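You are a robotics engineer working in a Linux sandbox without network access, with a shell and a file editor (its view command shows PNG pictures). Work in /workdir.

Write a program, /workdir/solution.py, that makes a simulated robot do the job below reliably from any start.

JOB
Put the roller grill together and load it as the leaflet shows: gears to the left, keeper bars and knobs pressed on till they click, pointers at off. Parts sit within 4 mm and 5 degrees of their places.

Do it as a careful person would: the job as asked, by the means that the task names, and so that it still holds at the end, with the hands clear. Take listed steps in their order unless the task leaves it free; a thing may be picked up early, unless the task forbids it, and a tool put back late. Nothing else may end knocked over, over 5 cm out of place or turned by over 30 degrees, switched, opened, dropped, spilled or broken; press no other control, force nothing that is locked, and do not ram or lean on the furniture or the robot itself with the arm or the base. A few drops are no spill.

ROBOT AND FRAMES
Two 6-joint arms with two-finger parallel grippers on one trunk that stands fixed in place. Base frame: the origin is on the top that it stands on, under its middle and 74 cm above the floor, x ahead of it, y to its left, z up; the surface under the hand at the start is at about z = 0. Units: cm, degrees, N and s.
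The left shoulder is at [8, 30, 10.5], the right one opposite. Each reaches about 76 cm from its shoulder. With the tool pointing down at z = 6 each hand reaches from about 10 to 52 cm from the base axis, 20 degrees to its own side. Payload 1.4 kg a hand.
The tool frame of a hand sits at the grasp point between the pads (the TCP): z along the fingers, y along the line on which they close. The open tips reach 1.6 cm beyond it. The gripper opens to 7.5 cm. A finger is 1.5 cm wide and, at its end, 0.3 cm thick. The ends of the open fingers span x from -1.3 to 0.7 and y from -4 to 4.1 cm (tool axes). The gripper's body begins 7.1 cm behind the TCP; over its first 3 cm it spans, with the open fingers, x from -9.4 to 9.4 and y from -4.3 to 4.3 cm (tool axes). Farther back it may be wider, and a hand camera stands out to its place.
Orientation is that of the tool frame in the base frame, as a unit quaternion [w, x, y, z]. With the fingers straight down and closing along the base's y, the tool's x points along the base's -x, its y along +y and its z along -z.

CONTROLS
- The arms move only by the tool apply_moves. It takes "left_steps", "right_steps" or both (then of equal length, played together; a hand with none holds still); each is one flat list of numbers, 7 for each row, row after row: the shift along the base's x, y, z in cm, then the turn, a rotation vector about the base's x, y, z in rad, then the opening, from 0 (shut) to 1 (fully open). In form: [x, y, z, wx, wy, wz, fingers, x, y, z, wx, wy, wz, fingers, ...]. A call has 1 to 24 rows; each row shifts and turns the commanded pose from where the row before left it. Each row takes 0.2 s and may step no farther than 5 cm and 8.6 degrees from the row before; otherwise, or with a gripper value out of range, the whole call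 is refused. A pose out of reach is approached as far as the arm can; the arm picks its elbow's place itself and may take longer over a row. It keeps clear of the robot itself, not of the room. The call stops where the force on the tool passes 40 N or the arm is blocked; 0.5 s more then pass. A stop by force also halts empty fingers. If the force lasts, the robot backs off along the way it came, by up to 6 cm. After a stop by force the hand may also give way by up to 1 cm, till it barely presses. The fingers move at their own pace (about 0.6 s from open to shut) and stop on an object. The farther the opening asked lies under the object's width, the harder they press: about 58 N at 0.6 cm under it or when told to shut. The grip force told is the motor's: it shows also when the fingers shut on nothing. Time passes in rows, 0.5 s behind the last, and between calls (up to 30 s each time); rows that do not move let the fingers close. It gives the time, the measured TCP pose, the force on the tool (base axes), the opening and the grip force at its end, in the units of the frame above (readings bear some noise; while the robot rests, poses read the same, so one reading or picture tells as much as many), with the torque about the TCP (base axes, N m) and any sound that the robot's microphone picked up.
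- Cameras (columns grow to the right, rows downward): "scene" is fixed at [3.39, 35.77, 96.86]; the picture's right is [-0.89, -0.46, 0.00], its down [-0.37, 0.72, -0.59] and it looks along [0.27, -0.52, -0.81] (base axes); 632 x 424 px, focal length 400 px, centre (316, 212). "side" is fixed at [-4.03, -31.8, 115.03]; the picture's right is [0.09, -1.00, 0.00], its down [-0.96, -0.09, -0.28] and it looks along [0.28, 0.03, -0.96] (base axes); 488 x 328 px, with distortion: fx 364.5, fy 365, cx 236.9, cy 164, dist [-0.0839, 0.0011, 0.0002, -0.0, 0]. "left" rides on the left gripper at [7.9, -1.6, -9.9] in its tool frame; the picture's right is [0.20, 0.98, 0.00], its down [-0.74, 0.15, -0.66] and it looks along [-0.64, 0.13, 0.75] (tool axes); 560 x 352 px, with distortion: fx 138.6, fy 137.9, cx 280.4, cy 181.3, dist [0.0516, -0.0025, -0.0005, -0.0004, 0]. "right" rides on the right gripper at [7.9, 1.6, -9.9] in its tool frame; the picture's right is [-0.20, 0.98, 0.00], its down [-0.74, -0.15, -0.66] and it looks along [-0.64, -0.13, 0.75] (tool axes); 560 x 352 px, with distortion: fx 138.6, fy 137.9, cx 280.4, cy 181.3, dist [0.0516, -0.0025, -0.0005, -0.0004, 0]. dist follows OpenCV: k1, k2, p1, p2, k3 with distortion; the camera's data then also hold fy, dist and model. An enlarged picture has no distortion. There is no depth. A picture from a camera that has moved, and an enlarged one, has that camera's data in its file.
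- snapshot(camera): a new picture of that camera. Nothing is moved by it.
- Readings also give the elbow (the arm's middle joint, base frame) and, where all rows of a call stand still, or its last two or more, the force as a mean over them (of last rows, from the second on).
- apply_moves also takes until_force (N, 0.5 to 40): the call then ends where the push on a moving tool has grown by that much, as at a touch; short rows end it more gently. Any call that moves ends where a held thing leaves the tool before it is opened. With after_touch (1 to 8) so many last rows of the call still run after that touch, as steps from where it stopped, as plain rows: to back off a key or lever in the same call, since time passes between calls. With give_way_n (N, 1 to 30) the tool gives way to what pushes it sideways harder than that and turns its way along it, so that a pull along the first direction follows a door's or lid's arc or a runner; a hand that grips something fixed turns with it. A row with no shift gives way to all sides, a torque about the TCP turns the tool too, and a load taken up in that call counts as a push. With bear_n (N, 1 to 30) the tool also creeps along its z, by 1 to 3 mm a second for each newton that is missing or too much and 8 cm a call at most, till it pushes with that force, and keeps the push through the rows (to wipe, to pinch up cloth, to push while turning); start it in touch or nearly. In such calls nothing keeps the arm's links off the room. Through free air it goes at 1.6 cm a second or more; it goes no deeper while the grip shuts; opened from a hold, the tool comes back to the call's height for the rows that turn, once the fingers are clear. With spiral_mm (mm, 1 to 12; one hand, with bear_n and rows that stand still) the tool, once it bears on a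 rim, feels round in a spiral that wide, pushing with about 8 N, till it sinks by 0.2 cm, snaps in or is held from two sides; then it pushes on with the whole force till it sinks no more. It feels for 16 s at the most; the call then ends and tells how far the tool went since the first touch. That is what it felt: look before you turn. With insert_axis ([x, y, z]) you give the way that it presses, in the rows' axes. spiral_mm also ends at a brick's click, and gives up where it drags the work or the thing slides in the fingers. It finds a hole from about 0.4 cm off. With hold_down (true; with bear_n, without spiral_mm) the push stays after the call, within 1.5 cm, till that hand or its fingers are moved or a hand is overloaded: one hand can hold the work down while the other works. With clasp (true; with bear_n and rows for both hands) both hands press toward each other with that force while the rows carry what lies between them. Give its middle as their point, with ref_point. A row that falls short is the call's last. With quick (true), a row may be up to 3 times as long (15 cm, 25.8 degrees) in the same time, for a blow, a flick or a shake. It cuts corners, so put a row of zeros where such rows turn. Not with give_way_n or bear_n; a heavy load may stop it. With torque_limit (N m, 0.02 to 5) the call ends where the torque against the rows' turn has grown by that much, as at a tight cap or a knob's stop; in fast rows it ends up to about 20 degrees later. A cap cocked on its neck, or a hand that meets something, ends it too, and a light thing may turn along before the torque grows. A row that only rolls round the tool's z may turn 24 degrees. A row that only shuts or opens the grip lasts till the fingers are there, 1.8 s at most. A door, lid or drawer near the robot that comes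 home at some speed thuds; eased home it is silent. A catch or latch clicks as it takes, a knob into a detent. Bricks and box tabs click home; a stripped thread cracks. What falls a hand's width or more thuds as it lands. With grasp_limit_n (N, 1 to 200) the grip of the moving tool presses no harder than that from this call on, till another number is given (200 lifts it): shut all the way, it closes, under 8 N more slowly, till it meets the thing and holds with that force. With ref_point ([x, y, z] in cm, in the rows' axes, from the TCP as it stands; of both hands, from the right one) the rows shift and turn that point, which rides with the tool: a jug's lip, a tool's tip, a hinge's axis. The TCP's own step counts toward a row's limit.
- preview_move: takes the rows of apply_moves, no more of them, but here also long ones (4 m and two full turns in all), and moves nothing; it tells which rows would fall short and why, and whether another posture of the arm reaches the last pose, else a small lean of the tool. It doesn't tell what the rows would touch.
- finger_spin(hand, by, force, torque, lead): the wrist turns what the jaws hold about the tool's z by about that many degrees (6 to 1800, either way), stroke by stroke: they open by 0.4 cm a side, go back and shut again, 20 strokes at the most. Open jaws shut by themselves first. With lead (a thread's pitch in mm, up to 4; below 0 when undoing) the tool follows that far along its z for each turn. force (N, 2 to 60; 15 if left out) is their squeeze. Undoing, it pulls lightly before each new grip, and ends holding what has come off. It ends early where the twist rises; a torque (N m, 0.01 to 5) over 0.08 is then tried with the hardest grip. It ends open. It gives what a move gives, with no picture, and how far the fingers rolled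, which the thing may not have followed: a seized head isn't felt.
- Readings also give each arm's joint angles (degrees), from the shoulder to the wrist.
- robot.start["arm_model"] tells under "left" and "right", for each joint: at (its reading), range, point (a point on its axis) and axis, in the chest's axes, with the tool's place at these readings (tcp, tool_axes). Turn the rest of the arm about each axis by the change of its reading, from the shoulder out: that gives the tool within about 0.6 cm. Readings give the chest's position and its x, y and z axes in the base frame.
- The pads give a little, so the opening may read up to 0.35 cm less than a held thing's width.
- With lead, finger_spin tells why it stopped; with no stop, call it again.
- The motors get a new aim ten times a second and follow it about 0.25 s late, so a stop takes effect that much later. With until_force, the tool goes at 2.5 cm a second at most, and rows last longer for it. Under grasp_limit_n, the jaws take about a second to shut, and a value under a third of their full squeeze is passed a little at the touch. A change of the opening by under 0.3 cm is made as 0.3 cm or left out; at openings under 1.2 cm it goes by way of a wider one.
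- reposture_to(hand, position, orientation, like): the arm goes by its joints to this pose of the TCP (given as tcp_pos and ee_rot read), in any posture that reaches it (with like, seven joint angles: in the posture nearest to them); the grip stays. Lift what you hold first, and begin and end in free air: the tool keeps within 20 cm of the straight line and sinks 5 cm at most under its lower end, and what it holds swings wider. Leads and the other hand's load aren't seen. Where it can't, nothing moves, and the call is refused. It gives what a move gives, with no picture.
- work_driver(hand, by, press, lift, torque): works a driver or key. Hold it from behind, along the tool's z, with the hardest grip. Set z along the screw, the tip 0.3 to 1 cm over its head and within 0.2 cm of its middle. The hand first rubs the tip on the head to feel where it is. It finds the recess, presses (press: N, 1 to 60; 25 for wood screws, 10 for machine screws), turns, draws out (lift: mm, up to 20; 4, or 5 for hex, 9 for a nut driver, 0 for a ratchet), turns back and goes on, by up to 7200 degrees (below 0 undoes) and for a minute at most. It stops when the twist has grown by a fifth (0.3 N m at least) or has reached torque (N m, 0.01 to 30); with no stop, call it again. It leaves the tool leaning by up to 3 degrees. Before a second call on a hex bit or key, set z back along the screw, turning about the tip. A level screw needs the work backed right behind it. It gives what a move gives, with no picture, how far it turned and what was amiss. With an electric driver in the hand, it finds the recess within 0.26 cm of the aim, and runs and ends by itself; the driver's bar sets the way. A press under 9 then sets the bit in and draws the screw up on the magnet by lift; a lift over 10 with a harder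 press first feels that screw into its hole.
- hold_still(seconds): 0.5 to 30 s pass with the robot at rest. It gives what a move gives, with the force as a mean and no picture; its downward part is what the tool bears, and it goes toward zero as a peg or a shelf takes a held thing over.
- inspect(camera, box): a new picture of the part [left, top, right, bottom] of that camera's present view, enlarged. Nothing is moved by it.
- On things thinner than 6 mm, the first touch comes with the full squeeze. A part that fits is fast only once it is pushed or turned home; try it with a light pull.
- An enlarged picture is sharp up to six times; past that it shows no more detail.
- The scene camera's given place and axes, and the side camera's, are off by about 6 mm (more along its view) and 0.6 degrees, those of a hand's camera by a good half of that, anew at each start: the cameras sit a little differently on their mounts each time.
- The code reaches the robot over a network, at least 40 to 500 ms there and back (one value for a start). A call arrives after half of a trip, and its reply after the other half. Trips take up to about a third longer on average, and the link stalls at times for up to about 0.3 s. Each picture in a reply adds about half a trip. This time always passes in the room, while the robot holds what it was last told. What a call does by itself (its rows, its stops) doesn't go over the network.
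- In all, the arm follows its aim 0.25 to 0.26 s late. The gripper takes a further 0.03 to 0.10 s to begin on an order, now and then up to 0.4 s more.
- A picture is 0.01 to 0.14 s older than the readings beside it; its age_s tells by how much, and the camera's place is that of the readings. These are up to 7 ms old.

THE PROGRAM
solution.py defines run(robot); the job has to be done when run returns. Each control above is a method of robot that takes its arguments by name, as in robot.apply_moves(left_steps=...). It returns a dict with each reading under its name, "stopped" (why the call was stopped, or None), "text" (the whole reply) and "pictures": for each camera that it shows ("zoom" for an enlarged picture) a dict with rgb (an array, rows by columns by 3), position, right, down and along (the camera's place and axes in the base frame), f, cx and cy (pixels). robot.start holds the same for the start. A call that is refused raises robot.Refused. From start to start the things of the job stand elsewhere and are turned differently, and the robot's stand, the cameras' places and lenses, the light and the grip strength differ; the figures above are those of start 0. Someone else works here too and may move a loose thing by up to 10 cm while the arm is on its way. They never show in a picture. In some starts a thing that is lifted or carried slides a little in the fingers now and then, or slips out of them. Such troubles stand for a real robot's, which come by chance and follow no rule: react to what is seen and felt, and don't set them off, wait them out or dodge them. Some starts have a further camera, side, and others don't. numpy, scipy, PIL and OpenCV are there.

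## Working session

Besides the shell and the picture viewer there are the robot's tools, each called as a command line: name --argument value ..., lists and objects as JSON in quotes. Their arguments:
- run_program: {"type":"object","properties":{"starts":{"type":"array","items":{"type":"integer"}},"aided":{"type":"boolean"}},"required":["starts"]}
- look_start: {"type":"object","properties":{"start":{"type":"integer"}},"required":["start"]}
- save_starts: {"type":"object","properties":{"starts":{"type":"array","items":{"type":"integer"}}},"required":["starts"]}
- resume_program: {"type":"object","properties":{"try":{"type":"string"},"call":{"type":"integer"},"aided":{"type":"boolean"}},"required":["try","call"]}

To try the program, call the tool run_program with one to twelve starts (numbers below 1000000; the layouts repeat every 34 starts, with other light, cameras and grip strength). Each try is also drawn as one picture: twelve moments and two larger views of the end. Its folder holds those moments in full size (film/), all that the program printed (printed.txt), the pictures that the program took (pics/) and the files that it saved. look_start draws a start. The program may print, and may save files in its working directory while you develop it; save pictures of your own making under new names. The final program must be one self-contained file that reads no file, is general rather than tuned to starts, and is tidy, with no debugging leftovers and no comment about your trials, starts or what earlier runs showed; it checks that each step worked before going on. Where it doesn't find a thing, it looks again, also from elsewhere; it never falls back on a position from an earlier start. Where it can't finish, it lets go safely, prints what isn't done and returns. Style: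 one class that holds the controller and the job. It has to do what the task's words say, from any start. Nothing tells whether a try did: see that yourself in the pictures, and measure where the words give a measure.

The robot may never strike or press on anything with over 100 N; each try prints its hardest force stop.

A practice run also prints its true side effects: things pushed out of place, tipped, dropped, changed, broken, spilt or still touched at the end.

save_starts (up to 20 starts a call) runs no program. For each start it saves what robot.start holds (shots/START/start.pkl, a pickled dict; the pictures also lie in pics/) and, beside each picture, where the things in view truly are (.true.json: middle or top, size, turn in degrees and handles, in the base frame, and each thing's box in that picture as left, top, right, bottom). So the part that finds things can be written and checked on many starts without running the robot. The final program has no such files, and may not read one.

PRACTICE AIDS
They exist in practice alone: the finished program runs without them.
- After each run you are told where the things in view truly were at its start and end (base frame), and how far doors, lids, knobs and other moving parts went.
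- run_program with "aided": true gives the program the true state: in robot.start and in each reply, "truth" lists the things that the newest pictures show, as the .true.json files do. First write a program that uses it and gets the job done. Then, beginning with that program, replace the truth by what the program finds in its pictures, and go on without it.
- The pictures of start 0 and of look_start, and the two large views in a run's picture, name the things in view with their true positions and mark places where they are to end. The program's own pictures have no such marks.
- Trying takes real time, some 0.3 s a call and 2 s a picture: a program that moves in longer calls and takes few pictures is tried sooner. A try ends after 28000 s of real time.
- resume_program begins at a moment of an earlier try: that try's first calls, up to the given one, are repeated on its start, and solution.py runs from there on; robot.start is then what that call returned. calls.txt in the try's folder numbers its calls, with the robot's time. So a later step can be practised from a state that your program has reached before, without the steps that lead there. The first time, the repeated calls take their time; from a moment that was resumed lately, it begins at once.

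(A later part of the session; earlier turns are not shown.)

```bash
cd /workdir && cat src/a_head.py src/d_arm.py
```

```text
"""Puts the roller grill together and loads it: pan, rollers, keeper bars, knobs, bratwursts.

Lengths are in cm, angles in radians, and poses are 4 x 4 matrices (or stacks of them).
The grill's frame has x to its right, y to its back and z up, with the origin under its middle.
"""
import contextlib
import functools
import itertools
import re
from types import SimpleNamespace as Record

import cv2
import numpy as np
from scipy import ndimage
from scipy.linalg import block_diag
from scipy.spatial import ConvexHull
from scipy.spatial.transform import Rotation

# ---------------------------------------------------------------- geometry

X, Y, Z = np.eye(3)
DEGREE = np.pi / 180
BRIGHT, DARK, ANY = (0.58, 0.58, 0.58), (-0.58, -0.58, -0.58), (0, 0, 0)
REDDISH, WOODEN = (0.9, -0.45, -0.45), (0.8, 0.1, -0.9)


def length(vectors):
    return np.sqrt(np.einsum("...i,...i", vectors, vectors))


def unit(vectors):
    return vectors / np.maximum(length(vectors), 1e-9)[..., None]


def turn(vectors):
    """The rotation matrices of rotation vectors."""
    vectors = np.asarray(vectors, float)
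    share = length(vectors)[..., None, None] / np.pi
    cross = vectors[..., [[0, 2, 1], [2, 0, 0], [1, 0, 0]]] * [[0, -1, 1], [1, 0, -1], [-1, 1, 0]]
    return np.eye(3) + np.sinc(share) * cross + np.sinc(share / 2) ** 2 / 2 * (cross @ cross)


def frame(positions, matrices):
    result = np.zeros(np.broadcast_shapes(np.shape(positions)[:-1], np.shape(matrices)[:-2]) + (4, 4))
    result[..., :3, :3], result[..., :3, 3], result[..., 3, 3] = matrices, positions, 1
    return result


def pose(positions=(0, 0, 0), vectors=(0, 0, 0)):
    return frame(positions, turn(vectors))


def spins(axis, angles):
    return pose(vectors=np.multiply.outer(angles, axis))


def inverse(poses):
    return frame(-(poses[..., None, :3, 3] @ poses[..., :3, :3])[..., 0, :], np.swapaxes(poses[..., :3, :3], -1, -2))


def carry(poses, points):
    moved = np.atleast_2d(points) @ np.swapaxes(poses[..., :3, :3], -1, -2) + poses[..., None, :3, 3]
    return moved if np.ndim(points) > 1 else moved[..., 0, :]


def twist(poses):
    """Position and rotation vector of poses, as six numbers each."""
    return np.concatenate([poses[..., :3, 3], Rotation.from_matrix(poses[..., :3, :3]).as_rotvec()], axis=-1)


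def untwist(numbers):
    return pose(numbers[..., :3], numbers[..., 3:])


def heading(poses):
    return np.arctan2(poses[..., 1, 0], poses[..., 0, 0])


def box(xs, ys, zs):
    return np.array(list(itertools.product(xs, ys, zs)), float)


def lathe(profile, axis=2, at=(0, 0, 0), sides=24):
    """Points of a body of revolution; the profile lists (place along the axis, radius)."""
    angles = (np.arange(sides) + 0.5) * 2 * np.pi / sides
    points = [(radius * np.cos(a), radius * np.sin(a), along) for along, radius in profile for a in angles]
    return np.roll(points, axis + 1, axis=1) + at


def rounded(xs, ys, zs, radius):
    """Points of a box with rounded edges."""
    ball = unit(np.array([d for d in itertools.product((-1, -0.41, 0, 0.41, 1), repeat=3) if max(map(abs, d)) == 1]))
    corners = box(*[(low + radius, high - radius) for low, high in (xs, ys, zs)])
    return (corners[:, None] + radius * ball).reshape(-1, 3)


def make_shape(solids, spacing=0.3):
    """A union of convex solids, each given as (points, tone): its faces and samples along its edges.

    The tone says how the solid's colour differs from what lies around it.
    """
    planes, rows, balls = [], [], []
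    for points, tone in solids:
        hull = ConvexHull(points)
        planes.append(np.unique(hull.equations.round(4), axis=0))
        middle = (points.min(0) + points.max(0)) / 2
        balls.append(np.r_[middle, length(points - middle).max()])
        for face, corner in itertools.product(range(len(hull.simplices)), range(3)):
            other = hull.neighbors[face, corner]
            first, second = hull.equations[[face, other], :3]
            if other < face or first @ second > 0.9995:
                continue
            a, b = points[np.delete(hull.simplices[face], corner)]
            count = int(length(b - a) / spacing) + 1
            rows += [np.hstack([a + (b - a) * (k + 0.5) / count, (b - a) / count, first, second, tone]) for k in range(count)]
    points, steps, first, second, tones = np.split(np.array(rows), 5, axis=1)
    return Record(planes=planes, balls=np.array(balls), points=points, steps=steps, first=first, second=second, tones=tones,
                  corners=box(*zip(points.min(0), points.max(0))))


def hidden(shape, eye, points, grow=-0.03):
    """Which points the shape hides from the eye; all in the shape's frame."""
    rays = points - eye
    centres = shape.balls[:, :3] - eye
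    along = np.clip(unit(rays) @ centres.T, 0, length(rays)[:, None])
    passes = length(centres) ** 2 - 2 * along * (unit(rays) @ centres.T) + along ** 2 < (shape.balls[:, 3] + max(grow, 0)) ** 2
    result = np.zeros(len(points), bool)
    for index in np.flatnonzero(passes.any(0)):
        planes, near = shape.planes[index], np.flatnonzero(passes[:, index] & ~result)
        outside = planes[:, :3] @ eye + planes[:, 3] - grow
        slope = rays[near] @ planes[:, :3].T
        crossing = -outside / np.where(np.abs(slope) < 1e-9, 1e-9, slope)
        enters = np.where(slope <= -1e-9, crossing, 0).max(1, initial=0)
        leaves = np.where(slope > -1e-9, crossing, 1).min(1, initial=1)
        result[near] = enters < leaves
    return result


def joined(shape, riders):
    """A shape with other shapes on it, each given as (shape, pose)."""
    parts = [(shape, np.eye(4)), *riders]
    turned = {name: np.vstack([getattr(part, name) @ place[:3, :3].T for part, place in parts]) for name in ("steps", "first", "second")}
    return Record(planes=[faces @ inverse(place) for part, place in parts for faces in part.planes],
                  balls=np.vstack([np.c_[carry(place, part.balls[:, :3]), part.balls[:, 3]] for part, place in parts]),
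                  points=np.vstack([carry(place, part.points) for part, place in parts]),
                  tones=np.vstack([part.tones for part, _ in parts]), corners=shape.corners, **turned)


def toneless(shape):
    """A shape as it shows against any background: only its bright marks keep their tone."""
    return Record(**{**vars(shape), "tones": shape.tones * (shape.tones == BRIGHT)})


def block(xs, ys, zs, radius=0.0):
    """A box with a rounded skin of this thickness, as an obstacle: its middle, half sizes and skin."""
    return np.r_[np.mean([xs, ys, zs], axis=1), np.ptp([xs, ys, zs], axis=1) / 2, radius]


def around(blocks):
    """The smallest block that holds all of these."""
    middles, halves = np.array(blocks)[:, :3], np.array(blocks)[:, 3:6] + np.array(blocks)[:, 6:]
    return block(*zip((middles - halves).min(0), (middles + halves).max(0)))


def distance(points, blocks):
    """How far points lie outside the nearest of these blocks; negative inside."""
    result = np.inf
    for item in blocks:
        a, b, c = (np.abs(points[..., k] - item[k]) - item[3 + k] for k in range(3))
        outside = np.sqrt(np.maximum(a, 0) ** 2 + np.maximum(b, 0) ** 2 + np.maximum(c, 0) ** 2)
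        result = np.minimum(result, outside + np.minimum(np.maximum(np.maximum(a, b), c), 0) - item[6])
    return result


def beads(points, radius=0.0):
    """Balls of one radius at these points, which stand for a moving body in clearance checks."""
    return np.c_[points, np.full(len(points), radius)]


# ---------------------------------------------------------------- the arms

JOINTS = [0, 1, 3, 4, 5, 6]
STRAIGHT_AHEAD = np.array([0, 0, 90, 0, 90, 0]) * DEGREE
FRICTION = np.array([0.45, 1.3, 1.0, 1.2, 1.2, 0.9]) * DEGREE
STIFFNESS = np.array([80, 80, 80, 10, 10, 10])
FINGER_BEADS = 48
ARM_DOUBT = spread(0.07, 0.003)
VIEW_DOUBT = spread(0.2, 0.006)
ARM_ERRORS = np.r_[np.array([1, 0.7, 0.7, 3, 2, 2]) * DEGREE, 0.3, 0.3, 0.4, [0.4 * DEGREE] * 3, 1, 1, 0.2]
GRIP_DOUBT = np.diag([0.4, 0.12, 0.3, 0.015, 0.05, 0.02]) ** 2


def make_arm(start, name):
    """An arm's model, with its angles counted from the posture that holds the hand straight ahead."""
    model = start["arm_model"][name]
    chest = frame(start["chest position"], np.transpose(start["chest axes"]))
    tool = chest @ frame(model["tcp"], Rotation.from_matrix(np.transpose(model["tool_axes"])).as_matrix())
    arm = Record(name=name, points=carry(chest, model["point"])[JOINTS], offsets=np.zeros(6), shift=np.zeros(3),
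                 axes=unit(np.array(model["axis"])[JOINTS] @ chest[:3, :3].T))
    moves = links(arm, STRAIGHT_AHEAD - np.radians(model["at"])[JOINTS])
    arm.points = np.array([carry(move, point) for move, point in zip(moves, arm.points)])
    arm.signs = np.sign([(move[:3, :3] @ axis).sum() for move, axis in zip(moves, arm.axes)])
    arm.axes = np.array([Z, Y, Y, Y, Z, X])
    arm.tool = moves[5] @ tool
    arm.wrist = np.r_[arm.points[4, :2], arm.points[5, 2]]
    arm.limits = np.sort((np.radians(model["range"])[JOINTS] - STRAIGHT_AHEAD[:, None]) * arm.signs[:, None]).T
    arm.limits[0, 2] = -58 * DEGREE
    arm.parked = np.array([np.sign(arm.points[0, 1]) * 65, -8, 0, 65, 0, 0]) * DEGREE
    arm.mount = arm.given_mount = inverse(tool) @ camera_pose(start["pictures"][name])
    arm.lags = np.array([-FRICTION, FRICTION])
    arm.opening, arm.load, arm.views = FULL_WIDTH, None, []
    return arm


def links(arm, angles):
    """How each of the six links has moved at these joint angles."""
    turns = turn(angles[..., None] * arm.axes)
    hinges = frame(arm.points - (turns @ arm.points[..., None])[..., 0], turns)
    hinges[..., 0, :3, 3] += arm.shift
    return list(itertools.accumulate(np.moveaxis(hinges, -3, 0), np.matmul))


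def tool_at(arm, angles):
    return links(arm, angles)[5] @ arm.tool


def angles_for(arm, tools):
    """The joint angles for tool poses, and how far they keep from the joints' ends (negative: out of reach)."""
    moves = tools @ inverse(arm.tool)
    wrist = carry(moves, arm.wrist) - arm.points[0] - arm.shift
    swing = np.arctan2(wrist[..., 1], wrist[..., 0])
    rest = turn(-swing[..., None] * Z) @ moves[..., :3, :3]
    pitch = np.arctan2(-rest[..., 2, 0], rest[..., 0, 0])
    shoulder, upper, fore, hand = np.diff(np.vstack([arm.points[:4], arm.wrist]), axis=0) @ (1, 0, -1j)
    span = length(wrist[..., :2]) - 1j * wrist[..., 2] - shoulder - hand * np.exp(1j * pitch)
    cosine = (abs(span) ** 2 - abs(upper) ** 2 - abs(fore) ** 2) / (2 * abs(upper * fore))
    elbow = np.arccos(np.clip(cosine, -1, 1)) - np.angle(fore / upper)
    lean = np.angle(span / (upper + fore * np.exp(1j * elbow)))
    angles = np.stack([swing, lean, elbow, pitch - lean - elbow, np.arcsin(np.clip(rest[..., 1, 0], -1, 1)),
                       np.arctan2(-rest[..., 1, 2], rest[..., 1, 1])], axis=-1)
    return angles, room(arm, angles)


def room(arm, angles):
    """How far the joints keep from their ends. The elbow's room counts half, as an outstretched arm is unsteady."""
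    readings = angles - arm.offsets
    return np.minimum((readings - arm.limits[0]) * (1, 1, 0.5, 1, 1, 1), arm.limits[1] - readings).min(-1)


def hand_beads(arm, width):
    """The fingers, the gripper's body and its camera as balls in the tool frame."""
    levels = [(1.45, -0.8, 0.28, 3), (0.8, -1.3, 0.36, 3), (0.1, -1.85, 0.45, 3), (-0.6, -2.4, 0.54, 3),
              (-1.7, -3.35, 1.0, 4), (-2.9, -4.4, 1.47, 4), (-4.1, -5.4, 1.95, 4)]
    blade = np.vstack([box(np.linspace(back, 0.7, count), [width / 2 + thick], [z]) for z, back, thick, count in levels])
    body = [box(np.linspace(-8.2, -0.4, 4), np.linspace(-half, half, 4), [z]) for half, z in ((width / 2 + 1.5, -6.5), (4, -8.6))]
    camera = carry(arm.mount, -1.8 * Z)
    return np.vstack([beads(blade), beads(blade * (1, -1, 1)), beads(np.vstack(body), 1.3), beads([camera], 2.6),
                      beads(np.linspace(camera, (-4.4, 0, -13), 5)[1:-1], 1.2), beads([(-4.4, 0, -13)], 3.6)])


def link_beads(arm, moves):
    """Upper arm, forearm and wrist as balls, for links that have moved like this."""
    upper, fore = np.linspace(*arm.points[1:3], 6)[1:], np.linspace(*arm.points[2:4], 6)[1:]
    return np.concatenate([carry(moves[1], upper), carry(moves[2], fore), carry(moves[3], [arm.wrist, arm.wrist + 6.5 * Z])], axis=-2), 4.5


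def arm_blocks(arm):
    """An arm as an obstacle: its foot, its upper arm and the rest, each as (link, blocks)."""
    foot, shoulder, elbow, wrist = arm.points[:4]
    return [(0, [block(*np.transpose([foot - 6 * Z, foot + 4 * Z]), 5.9)]), (1, [block(*np.transpose([shoulder, elbow]), 5.3)]),
            (2, [block(*np.transpose([elbow, wrist]), 4.5)]),
            (5, [block(*np.transpose([arm.wrist + (0, -5, -12), arm.wrist + (17, 5, 4)]), 2)])]


def backed_off(tools, rise, upright=False):
    """Tool poses that are raised by so much: upright, or else drawn up and a little back in the plane of the fingers."""
    return pose(rise * (Z if upright else unit(Z - tools[..., 2:3, 1] * tools[..., :3, 1] - 0.6 * tools[..., :3, 2]))) @ tools


def leaned_back(arm, angles, rise):
    """The joint angles after the shoulder alone has raised the hand by so much."""
    return angles - np.eye(6)[1] * rise / max(length(tool_at(arm, angles)[:2, 3] - arm.points[0, :2]), 20)


def rows_through(arm, aims):
    """The rows of apply_moves that lead an arm's command on through these joint readings."""
    tools = tool_at(arm, np.vstack([arm.aim, aims]))
    return np.c_[np.diff(tools[:, :3, 3], axis=0), twist(tools[1:] @ inverse(tools[:-1]))[:, 3:], np.full(len(aims), arm.opening / FULL_WIDTH)]


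def eased(rows):
    """Shares of a way that begin and end gently, where the longest step is about 1 / rows of it."""
    count = int(1.5 * rows) + 2
    return (1 - np.cos(np.arange(1, count + 1) * np.pi / count)) / 2
```

```bash
cd /workdir && cat src/e_move.py src/g_plan.py
```

```text
# ---------------------------------------------------------------- the controller and the job

LIFT = 3.5
RELAY_COST = 5
HOPELESS = 60
Setback = RuntimeError


def require(condition, trouble):
    if not condition:
        raise Setback(trouble)


class GrillBuilder:
    """Moves the arms, keeps track of what the hand cameras have seen, and does the job."""

    def __init__(self, robot):
        self.robot = robot
        self.random = np.random.default_rng(0)
        self.arms = [make_arm(robot.start, name) for name in ("left", "right")]
        self.grill = make_thing(GRILL, pose(35 * X))
        self.table, self.focus = block((-6, 74), (-40, 40), (-50, 50)), 35 * X
        self.things, self.ghosts, self.tried, self.trouble = [], [], [], None
        self.latched = self.grill_known = False
        self.state = self.state_doubt = None
        self.unseen = [block((17, 75), (-200, 200), (0, 11.5)), block((47, 75), (-200, 200), (0, 18)), block((55, 75), (-200, 200), (0, 28))]
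        self.note(robot.start)

    def attempt(self, step, *arguments):
        """Runs a step and tells whether it worked."""
        try:
            step(*arguments)
        except Setback as trouble:
            self.trouble = trouble
            return False
        return True

    def other(self, arm):
        return self.arms[arm is self.arms[0]]

    def forget(self, thing):
        self.things = [other for other in self.things if other is not thing]

    def loose(self, *kinds):
        return [thing for thing in self.things if thing.seat is None and any(thing.kind is kind for kind in kinds)]

    def seated(self, *kinds):
        return [thing for thing in self.things if thing.seat is not None and any(thing.kind is kind for kind in kinds)]

    # ------------------------------------------------------------ moving

    def note(self, reply):
        self.reply = reply
        for sound in re.findall("snap|click|pop", " ".join(re.findall("^heard.*", reply["text"], re.MULTILINE))):
            self.latched = sound != "pop"
        for arm in self.arms:
            arm.readings = arm.signs * (np.radians(reply[f"{arm.name}_joint angles"])[JOINTS] - STRAIGHT_AHEAD)
            arm.angles = arm.readings + arm.offsets
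            arm.hand = tool_at(arm, arm.angles)
            arm.width = reply[f"{arm.name}_width"]
            if arm.load:
                arm.load.pose = arm.hand @ arm.load.grip

    def send(self, arm, aims, **options):
        """Commands these joint readings one after the other; false if the robot stopped on the way."""
        dense = []
        for first, last in itertools.pairwise([arm.aim, *aims]):
            step = twist(inverse(tool_at(arm, first)) @ tool_at(arm, last))
            dense += list(np.linspace(first, last, int(max(length(step[:3]) / 4.3, length(step[3:]) / 0.135)) + 2)[1:])
        for part in np.array_split(dense, (len(dense) + 23) // 24):
            self.note(self.robot.apply_moves(**{f"{arm.name}_steps": rows_through(arm, part).ravel().tolist()}, **options))
            stopped, short = self.reply["stopped"], "out of reach" in self.reply["text"]
            arm.aim = part[-1]
            if stopped or short:
                for each in self.arms:
                    self.settle(each)
                break
        if arm.load and ("left the tool" in str(stopped) or arm.width < arm.load.width - 0.7):
            thing, arm.load = arm.load, None
            self.forget(thing)
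            self.focus = thing.pose[:3, 3] * (1, 1, 0)
            raise Setback(f"the {thing.kind.name} slipped out of the fingers")
        return not (stopped or short)

    def settle(self, arm):
        """Makes the pose that an arm has reached its commanded one, where that is in doubt."""
        arm.aim = arm.readings
        place = {name: self.reply[f"{arm.name}_{key}"] for name, key in (("position", "tcp_pos"), ("orientation", "ee_rot"), ("like", "joint angles"))}
        with contextlib.suppress(self.robot.Refused):
            self.note(self.robot.reposture_to(hand=arm.name, **{name: list(map(float, value)) for name, value in place.items()}))

    def drive(self, arm, path):
        """Leads the joints through these angles, aiming past each by the lag that its friction causes."""
        aims, reached, ways = [arm.aim], arm.angles, np.zeros(6)
        for angles in path:
            moving = np.abs(angles - reached) > 0.07 * DEGREE
            ways = np.where(moving, np.sign(angles - reached), ways)
            reached = np.where(moving, angles, reached)
            aim = np.clip(angles - arm.offsets + np.where(ways > 0, arm.lags[1], arm.lags[0]), *arm.limits)
            aims.append(np.where(moving, aim, aims[-1]))
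        require(self.send(arm, aims[1:]), f"the {arm.name} arm met something")
        for lags, way in zip(arm.lags, (-1, 1)):
            seen = way * np.clip(way * (arm.aim - arm.readings), -0.5 * FRICTION, 3 * FRICTION)
            lags += 0.8 * (ways == way) * (seen - lags)
        if np.abs(arm.aim - arm.readings).max() > 4.5 * DEGREE:
            self.settle(arm)

    def miss(self, arm, angles):
        """How far the hand is from where these angles would put it."""
        return length(twist(inverse(arm.hand) @ tool_at(arm, angles)) * (1, 1, 1, 8, 8, 8))

    def slide(self, arm, tool, pace):
        """Moves the hand straight to a pose, by at most pace cm in a row."""
        way = twist(inverse(arm.hand) @ tool)
        path, spare = angles_for(arm, arm.hand @ untwist(eased(length(way * (1, 1, 1, 15, 15, 15)) / pace)[:, None] * way))
        require(spare.min() > -3 * DEGREE, f"the {arm.name} arm is at the end of its reach")
        self.drive(arm, path)

    def lift(self, arm, rise):
        """Raises the hand in a straight line as far as it reaches, and for the rest by the shoulder alone."""
        rises = rise * eased(rise / 0.9)
        path, spare = angles_for(arm, backed_off(arm.hand, rises[:, None], bool(arm.load)))
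        count = np.cumprod(spare > 0).sum()
        start, risen = (path[count - 1], rises[count - 1]) if count else (arm.angles, 0)
        self.drive(arm, [*path[:count], *(leaned_back(arm, start, height - risen) for height in rises[count:])])

    def steer(self, arm, grip, goal, tolerance, tries):
        """Brings a frame that rides with the hand to a pose whose z is the way in.

        Small misses are made up by shoulder and wrist alone, which place the hand more finely than the other joints.
        """
        def misses(angles):
            return twist(inverse(goal) @ tool_at(arm, angles) @ grip) * (1, 1, 0.6, 3, 3, 10)

        fine = np.eye(6)[[1, 3, 4, 5]]
        for _ in range(tries):
            miss = misses(arm.angles)
            if length(miss) < tolerance:
                break
            slopes = (misses(arm.angles + 1e-4 * fine) - miss) / 1e-4
            angles = arm.angles - np.linalg.lstsq(slopes.T, miss, rcond=None)[0] @ fine
            if length(misses(angles)) < 0.7 * tolerance and np.abs(angles - arm.angles).max() < 3 * DEGREE and room(arm, angles) > 0:
                self.drive(arm, np.linspace(arm.angles, angles, 3)[1:])
            else:
                self.slide(arm, goal @ inverse(grip), 0.7)

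    def bear(self, arm, point, force):
        """Pushes straight down through a point with about this force, by the give of the joints; false if it is stopped."""
        rise = carry(tool_at(arm, arm.angles + 1e-4 * np.eye(6)) @ inverse(arm.hand), point)[:, 2] - point[2]
        gives = -force * rise / 1e-4 / 100 / STIFFNESS
        return self.send(arm, np.linspace(arm.aim, arm.readings + gives + FRICTION * np.tanh(gives / FRICTION), 6)[1:])

    def set_fingers(self, arm, opening, force=200):
        arm.opening = min(opening, FULL_WIDTH)
        self.send(arm, [arm.aim], grasp_limit_n=force)

    def clearance(self, arm, angles, opening, load=None, ignored=None, floor=0.0, planned=False):
        """For stacked joint angles: where the beads of hand, load and arm are, and how far from any obstacle.

        The first joint's axis is an obstacle for the wrist, as the arm is hard to steer there.
        For a move that is only planned, the other arm counts as parked.
        """
        balls = hand_beads(arm, opening)
        if load:
            balls = np.vstack([balls, np.c_[carry(load.grip, load.kind.balls[:, :3]), load.kind.balls[:, 3]]])
        moves, as_read = links(arm, angles), links(arm, angles - arm.offsets)
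        points, radii = carry(moves[5] @ arm.tool, balls[:, :3]), balls[:, 3]
        own = np.min([distance(carry(inverse(as_read[link]) @ as_read[5] @ arm.tool, balls[:, :3]), blocks)
                      for link, blocks in arm_blocks(arm)[:2]], axis=0)
        limbs, radius = link_beads(arm, moves)
        points = np.concatenate([points, limbs], axis=-2)
        gaps = points[..., 2] - floor
        gaps[..., :len(radii)] = np.minimum(gaps[..., :len(radii)], own)
        gaps[..., -2] = np.minimum(gaps[..., -2], length(limbs[..., -2, :2] - arm.points[0, :2]) - 0.5)
        other = self.other(arm)
        obstacles = [(np.eye(4), ROOM + self.unseen)]
        obstacles += [(links(other, other.parked if planned else other.angles)[link], np.add(blocks, 1.5 * np.eye(7)[6]))
                      for link, blocks in arm_blocks(other)]
        obstacles += [(thing.pose, thing.kind.blocks) for thing in self.things if thing is not load and thing is not ignored]
        for place, blocks in obstacles:
            local = carry(inverse(place), points.reshape(-1, 3)).reshape(points.shape)
            near = distance(local, [around(blocks)]) < 8
            gaps[near] = np.minimum(gaps[near], distance(local[near], blocks))
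        return points, gaps - np.r_[radii, np.full(limbs.shape[-2], radius)]

    def routes(self, arm, goal, margin):
        """Curves of joint angles to the goal that keep off all obstacles, the more direct ones first."""
        shares = np.r_[0, eased(22)]
        weights = np.c_[(1 - shares) ** 3, 3 * shares * (1 - shares) ** 2, 3 * shares ** 2 * (1 - shares), shares ** 3]
        for scatter in (0, 0.1, 0.2, 0.3, 0.3, 0.45, 0.45, 0.6, 0.6, 0.9, 0.9, 1.2, 1.2):
            knots = np.tile(np.linspace(arm.angles, goal, 4), (20 if scatter else 1, 1, 1))
            knots[:, 1:3] += scatter * self.random.normal((0, -0.7, -0.2, 0.3, 0, 0), (0.4, 0.6, 0.6, 0.7, 0.4, 0.6), (len(knots), 2, 6))
            knots[:, 1:3] = np.clip(knots[:, 1:3], *(arm.limits + arm.offsets + [[4 * DEGREE], [-4 * DEGREE]]))
            curves = weights @ knots
            points, gaps = self.clearance(arm, curves, arm.opening, arm.load)
            leaving, nearing = (gaps[:, [end]] - 0.3 + 0.25 * length(points - points[:, [end]]) for end in (0, -1))
            clear = (gaps > np.minimum(margin, np.minimum(leaving, nearing))).all((1, 2))
            if clear.any():
                yield curves[np.where(clear, length(np.diff(points, axis=1)).sum((1, 2)), np.inf).argmin()]

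    def allowed(self, arm, curve):
        """Whether the robot would follow a curve of joint angles to its end."""
        rows = rows_through(arm, np.clip(curve[2::2] - arm.offsets, *arm.limits))
        try:
            return "fall short" not in self.robot.preview_move(**{f"{arm.name}_steps": rows.ravel().tolist()})["text"]
        except self.robot.Refused:
            return False

    def travel(self, arm, goals):
        """Takes the arm to the first of these postures to which there is a free way; a hand that is hemmed in is raised first."""
        for count in range(3):
            if count:
                self.lift(arm, 5)
            curves = (curve for margin in (3, 1.2) for goal in goals for curve in itertools.islice(self.routes(arm, goal, margin), 3))
            curve = next((curve for curve in curves if self.allowed(arm, curve)), None)
            if curve is not None or not len(goals) or arm.hand[2, 3] > 18:
                break
        require(curve is not None, f"there is no free way for the {arm.name} arm")
        tools = tool_at(arm, curve)
        steps = twist(inverse(tools[:-1]) @ tools[1:])
        rows = np.r_[0, np.cumsum(np.maximum(length(steps[:, :3]) / 4, length(steps[:, 3:]) / 0.125) + 1e-6)]
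        legs = int(rows[-1] / 14) + 1
        for leg in range(legs):
            marks = (leg + eased(rows[-1] / legs)) * rows[-1] / legs
            self.drive(arm, np.transpose([np.interp(marks, rows, angles) for angles in curve.T]))
        for _ in range(2):
            if self.miss(arm, curve[-1]) > 0.8:
                self.drive(arm, curve[-1:])

    def park(self, arm):
        """Folds an arm up, turned away from the other one."""
        if self.miss(arm, arm.parked) > 4:
            self.travel(arm, [arm.parked])

    def hover(self, arm, tool):
        """Takes the hand to a pose a little above this one."""
        self.park(self.other(arm))
        angles, spare = angles_for(arm, pose(np.outer((4, 0, 1), Z)) @ tool)
        goals = np.array([angles[0], leaned_back(arm, angles[1], 4), angles[2]])[spare > (3 * DEGREE, 0, 0)]
        self.travel(arm, goals[self.clearance(arm, goals, arm.opening, arm.load)[1].min(1) > 0])

    # ------------------------------------------------------------ choosing arm and grasp

    def reach_costs(self, arm, tools, rise, upright):
        """What it costs to bring the hand down to these poses from so high above, and the joint angles on the way."""
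        angles, spare = angles_for(arm, np.stack([backed_off(tools, share * rise, upright) for share in (0, 0.5, 1)], axis=-3))
        spare = spare.min(-1) / DEGREE
        costs = 3 * np.exp(-np.maximum(spare, 0) / 5) + 10 * np.maximum(2 - spare, 0)
        costs += (np.arccos(np.clip(-tools[..., 2, 2], -1, 1)) / 0.8) ** 2 + (tools[..., 2, 1] / 0.35) ** 2
        return np.where(spare > 0, costs, np.inf), angles

    def stations(self, arm, thing, place, grasps, rise, gap):
        """For each grasp, the cost and the tool pose of the best way to get at the thing in this place."""
        kind, floor = thing.kind, min(place[2, 3] - thing.kind.height, 0.65)
        tools = place @ alike(kind)[:, None] @ grasps
        tips = carry(tools, box((-0.8, 0.7), np.array([-0.5, 0.5]) * (kind.width + gap + 0.5), [1.45]))
        lack = np.clip(floor - tips[..., 2].min(-1), 0, 0.35)
        tools = backed_off(tools, lack[..., None])
        costs, angles = self.reach_costs(arm, tools, rise, upright=place is not thing.pose)
        costs += 6 * lack + sum(3 * np.exp(-length((tools - past)[..., :3, :] * (2, 2, 2, 0.25)).sum(-1) ** 2) for past in self.tried)
        possible = np.isfinite(costs)
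        gaps = self.clearance(arm, angles[possible], kind.width + gap, ignored=thing, floor=floor, planned=True)[1]
        fingers, body = gaps[..., :FINGER_BEADS].min((1, 2)), gaps[..., FINGER_BEADS:].min((1, 2))
        costs[possible] += 3 * np.maximum(1 - fingers / 0.35, 0) ** 2 + 120 * np.maximum(-0.08 - fingers, 0)
        costs[possible] += 4 * np.maximum(1 - body / 1.8, 0) ** 2 + 60 * np.maximum(-body, 0)
        best = costs.argmin(0), np.arange(len(grasps))
        return costs[best], tools[best]

    def seat_stations(self, arm, thing, seat, grasps):
        kind = thing.kind
        return self.stations(arm, thing, self.grill.pose @ pose(kind.drop * Z) @ seat, grasps, kind.stops[0][2] + 0.7, kind.play)

    def in_grill(self, thing):
        return distance(carry(inverse(self.grill.pose), thing.pose[:3, 3]), [around(GRILL.blocks)]) < 1

    def plan(self, things, seat):
        """The cheapest way to get one of these things to the seat, if need be by laying it down on the way."""
        require(things, "it can't be found")
        kind, plans = things[0].kind, []
        ends = np.array([self.seat_stations(arm, things[0], seat, kind.grasps)[0] + kind.barred for arm in self.arms])
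        for thing in things:
            rise = max(LIFT, self.in_grill(thing) * (WALL_TOP + 2 - thing.pose[2, 3]))
            starts, tools = map(np.array, zip(*[self.stations(arm, thing, thing.pose, kind.grasps, rise, kind.gap) for arm in self.arms]))
            plans.append(Record(thing=thing, rise=rise, starts=starts + kind.costs, tools=tools, totals=starts + kind.costs + ends, spot=None))
        best = min(plans, key=lambda plan: plan.totals.min())
        easiest = min(plans, key=lambda plan: plan.starts.min())
        if best.totals.min() > min(easiest.starts.min() + (ends + kind.costs).min() + RELAY_COST, HOPELESS):
            best = min([best, *self.relays(easiest, ends + kind.costs)], key=lambda plan: plan.totals.min())
        require(best.totals.min() < HOPELESS, f"no hand can get the {kind.name} to its place")
        number, index = np.unravel_index(best.totals.argmin(), best.totals.shape)
        best.arm, best.grasp = self.arms[number], inverse(best.thing.pose) @ best.tools[number, index]
        return best

    def relays(self, plan, ends):
        """Plans that lay the thing on a free spot of the table, from where another grasp can take it on."""
        thing, kind = plan.thing, plan.thing.kind
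        for spot, cost in self.free_spots(thing, [(plan.starts, kind.grasps), (ends, kind.grasps)]):
            there = np.array([self.stations(arm, thing, spot, kind.grasps, LIFT, kind.gap)[0] for arm in self.arms])
            totals = plan.starts + there + (there + ends).min() + cost + RELAY_COST - 2
            yield Record(**{**vars(plan), "totals": totals, "spot": spot})

    def free_spots(self, thing, needs):
        """Some free places for a thing on the table, each with a cost for its tightness.

        They suit all the needs, each of which gives the costs of some grasps for both arms, and these grasps.
        """
        kind, shifts = thing.kind, range(-6, 7, 2)
        middles = np.vstack([box(range(8, 52, 3), range(-54, 55, 4), [0]) + self.table[1] * Y, box(shifts, shifts, [0]) + thing.pose[:3, 3] * (1, 1, 0)])
        spots = (pose(middles + kind.height * Z)[:, None] @ spins(Z, heading(thing.pose) + np.radians(range(0, 360, 20)))).reshape(-1, 4, 4)
        points = carry(spots, kind.balls[:, :3])
        gaps = np.minimum(distance(points, ROOM + FEET), -3 - distance(points, [self.table]))
        for other in self.things + [ghost for ghost in self.ghosts if self.missing(ghost.kind)]:
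            if other is not thing:
                gaps = np.minimum(gaps, distance(carry(inverse(other.pose), points), [around(other.kind.blocks)]))
        gaps = (gaps - kind.balls[:, 3]).min(1)
        spots, tightness = spots[gaps > 1], 6 / gaps[gaps > 1]
        totals = tightness
        for costs, grasps in needs:
            options = [self.reach_costs(arm, spots @ grasps[index], LIFT, True)[0] + own[index]
                       for arm, own in zip(self.arms, costs) for index in np.argsort(own)[:16]]
            totals = totals + np.min(options, axis=0)
        order = np.argsort(totals)[:np.sum(totals < HOPELESS)]
        chosen = order[[rank for rank in np.unique(np.geomspace(1, 600, 26).astype(int)) - 1 if rank < len(order)]]
        return list(zip(spots[chosen], tightness[chosen]))
```

```bash
cd /workdir && cat src/f_see.py
```

```text
    # ------------------------------------------------------------ looking

    def look_from_above(self, arm, points, reach):
        """Takes the hand camera to a steep view of these points past the fingers, unlike its earlier ones."""
        self.park(self.other(arm))
        count = 6000
        slants = self.random.normal(0, 0.45, (count, 3)) * (1, 1, 0)
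        ranges = reach * self.random.uniform(0.8, 1.3, count)
        asides = self.random.normal(0, (0.22, 0.18, 0), (count, 3))
        sights = pose(points.mean(0), slants) @ spins(Z, self.random.uniform(-np.pi, np.pi, count)) @ pose(ranges[:, None] * Z, np.pi * X)
        tools = sights @ pose(vectors=asides + 0.2 * Y) @ pose(-arm.mount[:3, 3])
        angles, spare = angles_for(arm, tools)
        local = carry(inverse(tools @ arm.mount), points)
        beyond = np.abs(local[..., :2] / np.maximum(local[..., 2:], 1) + (0, 0.55)) - (1.55, 0.58)
        costs = 4 * length(slants) ** 2 + 3 * np.abs(np.log(ranges / reach)) + length(asides * (2, 3, 0)) ** 2
        costs += 30 * np.clip(beyond.max(-1), 0, 0.4).mean(-1) + 0.3 * length(angles - arm.angles)
        costs += sum(3 * np.exp(-length((angles - past) * (2, 2, 2, 1.5, 1.5, 1)) ** 2) for past in arm.views[-8:])
        goals = angles[[index for index in np.argsort(costs) if spare[index] > 4 * DEGREE][:200]]
        self.travel(arm, goals[self.clearance(arm, goals, arm.opening, arm.load)[1].min(1) > 4][:3])
        arm.views.append(arm.angles)

    def look_near(self, points, reach):
        """Takes the camera of the nearer free arm to a view of these points, and gives that arm."""
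        for arm in sorted(self.arms, key=lambda arm: length(arm.points[0] - points.mean(0))):
            if not arm.load and self.attempt(self.look_from_above, arm, points, reach):
                return arm
        raise self.trouble

    def picture(self, arm, points):
        """A view from the hand camera that is enlarged to show these points."""
        eye, lens = arm.hand @ arm.mount, self.robot.start["pictures"][arm.name]
        local = carry(inverse(eye), points)
        flat = np.clip(local[:, :2] / np.maximum(local[:, 2:], 0.1), -2, 2)
        pixels = (lens["cx"], lens["cy"]) + lens["f"] * flat * (1 + lens["dist"][0] * length(flat)[:, None] ** 2)
        size = np.array(lens["rgb"].shape[1::-1])
        low, high = np.clip([pixels.min(0) - 6, pixels.max(0) + 6], 0, size)
        half = np.maximum((high - low) / 2, size / 10)
        middle = np.clip((low + high) / 2, half, size - half)
        reply = self.robot.inspect(camera=arm.name, box=np.r_[middle - half, middle + half].round().astype(int).tolist())
        view = make_view(reply["pictures"]["zoom"], eye)
        view.screens = [(make_shape(gripper_solids(arm.width), 20), arm.hand, 0.25)]
        return view

    def best_fit(self, view, shape, guess, doubt, screens, tries, enough=0.75, least=0.0, lowest=-np.inf):
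        """The best of several fits, which begin at the guess and at likely poses around it, as long as the score gives hope."""
        fits = []
        for count in range(1, tries + 1):
            start = guess @ untwist(self.random.multivariate_normal(np.zeros(6), doubt)) if fits else guess
            fits.append(fit(view, shape, guess, doubt, screens, start))
            fits[-1].score -= 0.1 * (fits[-1].pose[2, 3] < lowest)
            if not max(least, 0.6 * count / tries) <= best_of(fits).score <= enough:
                break
        return best_of(fits)

    def screens(self, *ignored):
        """All known things but these, as what may hide something else."""
        return [(thing.kind.shape, thing.pose, 0.15) for thing in self.things if not any(thing is other for other in ignored)]

    def grill_shape(self):
        return joined(GRILL.shape, [(thing.kind.shape, thing.seat) for thing in self.seated(*PARTS[1:])])

    def move_grill(self, place):
        self.grill.pose = place
        for thing in self.seated(*PARTS):
            thing.pose = place @ thing.seat

    # ------------------------------------------------------------ calibrating the arms on the grill

    def calibrate(self):
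        """Learns how each arm differs from its model, from views of its fingers and of the grill.

        For each arm the state holds the joints' offsets, the camera's offset on its mount and the foot's shift;
        then come the grill's x, y and heading. The last view checks that both arms agree on where the grill is.
        """
        self.state, self.state_doubt, self.things = np.zeros(33), np.diag(np.r_[ARM_ERRORS, ARM_ERRORS, 0, 0, 0]) ** 2, []
        for arm, wanted in zip(self.arms * 2, (5, 6, 1)):
            good = 0
            for count in range(2 * wanted + 2):
                if good < wanted and self.attempt(self.look_from_above, arm, self.grill_bounds(0 if self.things else 10), 35 if self.things else 40):
                    if count < 2 < wanted:
                        self.learn_from_fingers(arm)
                    good += self.learn_from_grill(arm, self.picture(arm, self.grill_bounds(6 if good else 28)), wanted > 1)
            require(2 * good >= wanted, f"the {arm.name} camera can't make out the grill")

    def grill_bounds(self, margin):
        return bounds(GRILL, self.grill.pose, margin)

    def own_state(self, arm, states):
        return states[..., 15:30] if arm is self.arms[1] else states[..., :15]

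    def learn_from_fingers(self, arm):
        view = self.picture(arm, carry(arm.hand, FINGERS.shape.corners))
        view.screens = [(make_shape([(box((-9, 0.8), (-8, 8), (-9, -4.6)), DARK)], 20), arm.hand, 0)]
        self.learn(view, FINGERS.shape, [], lambda states: inverse(arm.given_mount @ untwist(self.own_state(arm, states)[..., 6:12])),
                   (self.state, self.state_doubt), spread(0.02, 0.001), 0.5)

    def learn_from_grill(self, arm, view, anywhere=True):
        """Fits the grill where it was, or else anywhere that its red box shows; false if neither works."""
        def grill_poses(states):
            return pose(states[..., 30:] * (1, 1, 0), states[..., 30:] * (0, 0, 1))

        def predict(states):
            own = self.own_state(arm, states)
            hands = pose(own[..., 12:] - arm.shift) @ tool_at(arm, arm.readings + own[..., :6])
            return inverse(hands @ arm.given_mount @ untwist(own[..., 6:12])) @ grill_poses(states)

        beliefs = [(self.state, self.state_doubt)] if self.things else []
        beliefs += [(np.r_[self.state[:30], place[:2, 3], heading(place)], block_diag(self.state_doubt[:30, :30], np.diag([2, 2, 0.08]) ** 2))
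                    for place in spot_grill(view) if anywhere]
        for belief in beliefs:
            screens = [(pan.kind.shape, view.eye @ predict(belief[0]) @ pan.seat, 0.15) for pan in self.seated(PAN)]
            if self.learn(view, self.grill_shape(), screens, predict, belief, spread_from(inverse(predict(belief[0])), ARM_DOUBT), 0.68):
                self.things = self.things or [self.grill]
                self.move_grill(grill_poses(self.state))
                return True
        return False

    def learn(self, view, shape, screens, predict, belief, noise, enough):
        """A Kalman update from a fit of a shape, whose pose before the camera follows from the state by predict."""
        def slopes(state):
            return twist(inverse(predict(state)) @ predict(state + 1e-5 * np.eye(len(state)))).T / 1e-5

        prior, doubt = belief
        expected = slopes(prior) @ doubt @ slopes(prior).T + noise
        found = self.best_fit(view, shape, view.eye @ predict(prior), 3 * expected, screens, 40, enough + 0.05)
        seen, state = inverse(view.eye) @ found.pose, prior
        surprise = twist(inverse(predict(prior)) @ seen)
        if found.score < enough or found.share < 0.4 or surprise @ np.linalg.solve(expected + found.doubt, surprise) > 60:
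            return False
        for _ in range(3):
            slope = slopes(state)
            gain = doubt @ slope.T @ np.linalg.inv(slope @ doubt @ slope.T + found.doubt + noise)
            state = prior + gain @ (twist(inverse(predict(state)) @ seen) + slope @ (state - prior))
        self.state, self.state_doubt = state, doubt - gain @ slope @ doubt
        for arm in self.arms:
            own = self.own_state(arm, state)
            arm.offsets, arm.mount, arm.shift = own[:6], arm.given_mount @ untwist(own[6:12]), own[12:]
        self.note({**self.reply, "text": ""})
        return True

    # ------------------------------------------------------------ finding things

    def find_grill(self):
        """Looks where the grill stands now."""
        self.state_doubt[30:, 30:] += np.diag([0.3, 0.3, 0.015]) ** 2
        for count in range(6):
            arm = self.look_near(self.grill_bounds(4), 32 + 2 * count)
            view = self.picture(arm, self.grill_bounds(8 + 4 * count))
            if self.learn_from_grill(arm, view):
                self.grill_known = True
                return
        raise Setback("the grill can't be made out")

    def find_leaflet(self):
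        """Finds the leaflet that stands behind the grill, so that the arms can keep off it; the table lies evenly about it."""
        foot, lean = pose((52, self.grill.pose[1, 3] + 4, 0), -np.pi / 2 * Z), spins(X, -30 * DEGREE)
        doubt = spread_from(inverse(lean), np.diag([6, 4, 0.2, 0.006, 0.006, 0.05]) ** 2)
        for _ in range(8):
            arm = self.look_near(carry(foot @ lean, LEAFLET.shape.corners * (1.2, 1, 1)), 38)
            view = self.picture(arm, carry(foot @ lean, LEAFLET.shape.corners * (1.7, 1, 1.25)))
            found = self.best_fit(view, LEAFLET.shape, foot @ lean, doubt, self.screens(), 80, 0.84)
            if found.score > 0.76 and found.share > 0.5:
                self.things.append(make_thing(LEAFLET, found.pose))
                self.table = block((-6, 74), found.pose[1, 3] + (-50, 50), (-50, 50))
                self.unseen = [block((0, 75), (-200, 200), (0, 4))]
                return
        raise Setback("the leaflet can't be made out, so the arms can't keep off it")

    def missing(self, kind):
        return len(kind.seats) - len(self.loose(kind)) - len(self.seated(kind))

    def spots(self, scatter):
        """Spots from which to survey the table: beside the grill, and then before and behind it."""
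        spots = [(22, -38, 0), (52, -38, 0), (52, 32, 0), (22, 32, 0), (22, 0, 0), (52, 0, 0)]
        return spots + self.grill.pose[1, 3] * Y + self.random.uniform(-scatter, scatter, (6, 3)) * (1, 1, 0)

    def search(self, spots, kinds, least):
        """Surveys these spots till all parts are known; at the first so many of them it seeks these kinds anyway."""
        for count, spot in enumerate(spots):
            if count < least or any(map(self.missing, PARTS)):
                self.attempt(self.survey, spot, kinds if count < least else [])

    def view_around(self, spot, reach):
        """A view of the surroundings of a spot, in which the grill and the leaflet may hide things."""
        region = spot + box(*[np.linspace(-reach / 2, reach / 2, 3)] * 2, [0])
        view = self.picture(self.look_near(region, reach), spot + 1.15 * (region - spot))
        view.screens += self.screens(*self.loose(*PARTS, *STANDS))
        return view

    def survey(self, spot, kinds):
        """Looks around a spot on the table: checks the loose things that are known, and seeks missing ones and those of these kinds."""
        view, finds = self.view_around(spot, 38), []
        for thing in self.loose(*PARTS):
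            found = self.fit_again(view, thing.kind, thing.pose[None], 0.5, 0.25)
            if found.share > 0.75 and found.score < 0.6:
                self.lose(thing)
            finds.append((thing.kind, found))
        for kind in PARTS:
            if self.missing(kind) or any(kind is other for other in kinds):
                guesses = propose(view, kind, spot + (kind.height + kind.raised / 2) * Z, 26)[:6 + 4 * self.missing(kind)]
                finds += [(kind, self.fit_lying(view, kind, guess, 0.35, 0.2 + kind.raised / 2)) for guess in guesses]
        self.sort_in(PARTS, finds, 0.62)
        view.screens += [(thing.kind.shape, thing.pose, 0.2) for thing in self.loose(*PARTS)]
        finds = []
        for stand, (kind, racks) in zip(STANDS, RACKS):
            for thing, rack in itertools.product(self.loose(kind), racks):
                guess = pose(thing.pose[:3, 3] * (1, 1, 0), heading(thing.pose) * Z) @ pose(rack + stand.height * Z)
                finds.append((stand, self.fit_lying(view, stand, guess, 0.4, 0.25)))
        self.sort_in(STANDS, finds, 0.4)

    def seek_astray(self, kind):
        """Seeks a thing near where it was lost, in views from three sides, as it may lie askew on something else or in the grill."""
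        views, hints = [self.view_around(self.focus + self.random.uniform((-4, -4, 2), 4), 36) for _ in range(3)], []
        for (number, view), level in itertools.product(enumerate(views), (kind.height + 0.5, kind.height + 2.5, 6, 9, 11.2)):
            for guess in propose(view, kind, self.focus + level * Z, 18)[:4]:
                found = self.fit_lying(view, kind, guess, 0.6, 1.2, lean=0.25)
                if found.share > 0.5 and not any(overlap(make_thing(kind, found.pose), other) for other in self.loose(*PARTS) + self.seated(kind)):
                    hints.append((found, views[number:] + views[:number]))
        hints.sort(key=lambda hint: -hint[0].score)
        self.sort_in([kind], [(kind, self.cross_check(*hint)) for hint in hints[:30]], 0.5)

    def cross_check(self, found, views):
        """Follows a fit from the first view through the others, which settles its depth, and then scores it in all of them."""
        checks = []
        for before, view in itertools.pairwise(views * 2):
            slack = 4 if len(checks) < len(views) - 1 else 1
            doubt = spread(0.1, 0.015 * slack, 0.1, 0.02) + spread_from(inverse(found.pose) @ before.eye, spread(0.2, 0.006, 0.3 * slack))
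            checks.append(self.best_fit(view, found.shape, found.pose, doubt, (), 2 * slack - 1, 0.78, 0.4))
            found = checks[-1] if checks[-1].share > 0.3 else found
        scores, shares = np.transpose([(check.score, check.share + 1e-6) for check in checks[-len(views):]])
        return Record(pose=found.pose, score=np.average(scores, weights=shares), share=shares.mean())

    def fit_lying(self, view, kind, guess, shift, rise, screens=(), lean=0.0):
        """Fits a thing that lies about as guessed, but not sunk into the table. If it may lean, it may also have fallen over."""
        guess = pose(max(kind.height - 0.3 - guess[2, 3], 0) * Z) @ guess
        doubt = spread(shift, lean or kind.lean, rise, shift / length(kind.shape.corners).max())
        doubt += spread_from(inverse(guess) @ view.eye, VIEW_DOUBT)
        shapes, effort = ([kind.shape, *kind.fallen], (8, 0.8, 0.4)) if lean else ([kind.shape], (5, kind.sure, 0.45))
        return best_of(self.best_fit(view, shape, guess, doubt, screens, *effort, kind.height - 1.1) for shape in shapes)

    def fit_again(self, view, kind, guesses, shift, rise, screens=()):
        """The best fit of a known thing from these guesses; if that is poor, it may lie askew."""
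        found = best_of(self.fit_lying(view, kind, guess, shift, rise, screens) for guess in guesses)
        if found.score > kind.sure or found.share < 0.3:
            return found
        askew = self.fit_lying(view, kind, found.pose, shift, 2 * rise, screens, 0.1)
        found = best_of([found, self.fit_lying(view, kind, flattened(askew.pose), shift / 2, rise, screens)])
        return askew if askew.score > found.score + 0.04 else found

    def lose(self, thing):
        """Gives up a thing that doesn't show where it was seen, but keeps its place in mind."""
        self.forget(thing)
        self.ghosts.append(thing)

    def sort_in(self, kinds, finds, least):
        """Of the known loose things and the finds that show by at least this share, keeps the best seen that go together.

        A find counts for less where a closer look has not shown such a thing.
        """
        things = [make_thing(kind, levelled(kind, found.pose), found.score - 0.1 * (1 - found.share)) for kind, found in finds if found.share > least]
        for thing, ghost in itertools.product(things, self.ghosts):
            thing.score -= 0.04 * (thing.kind is ghost.kind and overlap(thing, ghost))
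        things = self.loose(*kinds) + [thing for thing in things if thing.score > thing.kind.sure]
        for thing in things:
            self.forget(thing)
        for thing in sorted(things, key=lambda thing: thing.kind.sure - thing.score):
            if self.missing(thing.kind) and not any(overlap(thing, other) for other in self.loose(*kinds) + self.seated(thing.kind)):
                self.things.append(thing)

    # ------------------------------------------------------------ looking closely

    def sight_loose(self, arm, thing, first):
        """Measures a thing that lies under the hand; at the first look also which way round it lies, and its neighbours."""
        kind = thing.kind
        view = self.picture(arm, bounds(kind, thing.pose, 4 if first else 2))
        neighbours = [other for other in self.loose(*PARTS) if other is not thing
                      and distance(carry(inverse(other.pose), arm.hand[:3, 3] * (1, 1, 0)), other.kind.blocks) < 8]
        for item in [*neighbours, thing] if first else [thing]:
            guesses = item.pose @ (item.kind.turns if first and item is thing else np.eye(4)[None])
            shift, rise = (0.5, 0.4 + item.kind.raised / 2) if first else (0.15, 0.1)
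            found = self.fit_again(view, item.kind, guesses, shift, rise, self.screens(item))
            seen = found.score > 0.62 and found.share > 0.3
            if seen:
                item.pose = levelled(item.kind, found.pose)
        if not seen:
            self.lose(thing)
        require(seen, f"the {kind.name} isn't where it was seen")

    def sight_load(self, arm, view, scales=(0.3, 1, 3)):
        """Measures how the held thing lies in the fingers. It can slide and swivel there, but a big change has to show clearly."""
        thing, best = arm.load, None
        shape = thing.kind.shape if thing.kind.toned else toneless(thing.kind.shape)
        guess = untwist(twist(thing.grip @ inverse(thing.ideal)) * (1, 0, 1, 0, 1, 0)) @ thing.ideal
        twirl = spread(0, 0, 0, 0.1 * (thing.kind is KNOB and shows_pointer(thing.pose, view.eye)))
        for scale in scales:
            doubt = spread_from(inverse(guess), GRIP_DOUBT * np.square((scale, 1, scale, 1, scale, 1))) + twirl
            found = self.best_fit(view, shape, arm.hand @ guess, doubt, self.screens(thing), 8 if scale >= 1 else 2)
            if best is None or (found.score > max(best.score + 0.05, 0.55) and found.share > 0.2):
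                best = found
            if best.score > (0.6 if scale >= 1 else 0.8):
                break
        require(best.score > 0.48 or best.share < 0.3, f"the {thing.kind.name} doesn't lie in the fingers as it should")
        if best.score > 0.52 and best.share > 0.2:
            thing.pose, thing.grip = best.pose, inverse(arm.hand) @ best.pose

    def sight_grill(self, view, first):
        """Measures where the grill stands for this posture of the arm; after the first look, little can have changed."""
        guess, doubt = self.grill.pose, spread(0.15, 0.004)
        if first:
            guess = pose(guess[:3, 3] * (1, 1, 0), heading(guess) * Z)
            doubt = spread(0.4, 0, 0, 0.02) + spread_from(inverse(guess) @ view.eye, VIEW_DOUBT)
        found = self.best_fit(view, self.grill_shape(), guess, doubt, self.screens(self.grill, *self.seated(*PARTS[1:])), 8)
        require(found.score > (0.52 if self.grill_known else 0.64), "the grill isn't where it was seen")
        self.grill_known = True
        if found.score > (0.52 if first else 0.6):
            self.move_grill(found.pose)

    def sight_seat(self, arm, seat, first=False):
        """Measures the held thing and the grill in one picture, and gives the thing's offset from its seat."""
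        thing, region = arm.load, carry(self.grill.pose, seat[:3, 3] + box((-9, 9), (-9, 9), [0]))
        view = self.picture(arm, np.vstack([bounds(thing.kind, thing.pose, 0), region, *[self.grill_bounds(0)] * first]))
        self.sight_load(arm, self.picture(arm, bounds(KNOB, thing.pose, 0.5)) if thing.kind is KNOB else view)
        self.sight_grill(view, first)
        return offset(thing.kind, thing.pose, self.grill.pose @ seat)

    def sight_placed(self, arm, thing, seat):
        """Measures a thing that was let go at its seat."""
        kind, corners = thing.kind, thing.kind.shape.corners
        view = self.picture(arm, carry(self.grill.pose @ seat, corners + 7 * np.sign(corners)))
        self.sight_grill(view, True)
        goal = self.grill.pose @ seat
        if kind is KNOB:
            view = self.picture(arm, bounds(kind, goal, 1))
        found = self.best_fit(view, kind.shape, goal, spread(0.25, 0.02, 0.2, 0.3 / length(corners).max()), self.screens(thing), 8)
        require(found.score > 0.58 and found.share > 0.25, f"the {kind.name} doesn't show in its place")
        thing.pose = found.pose
```

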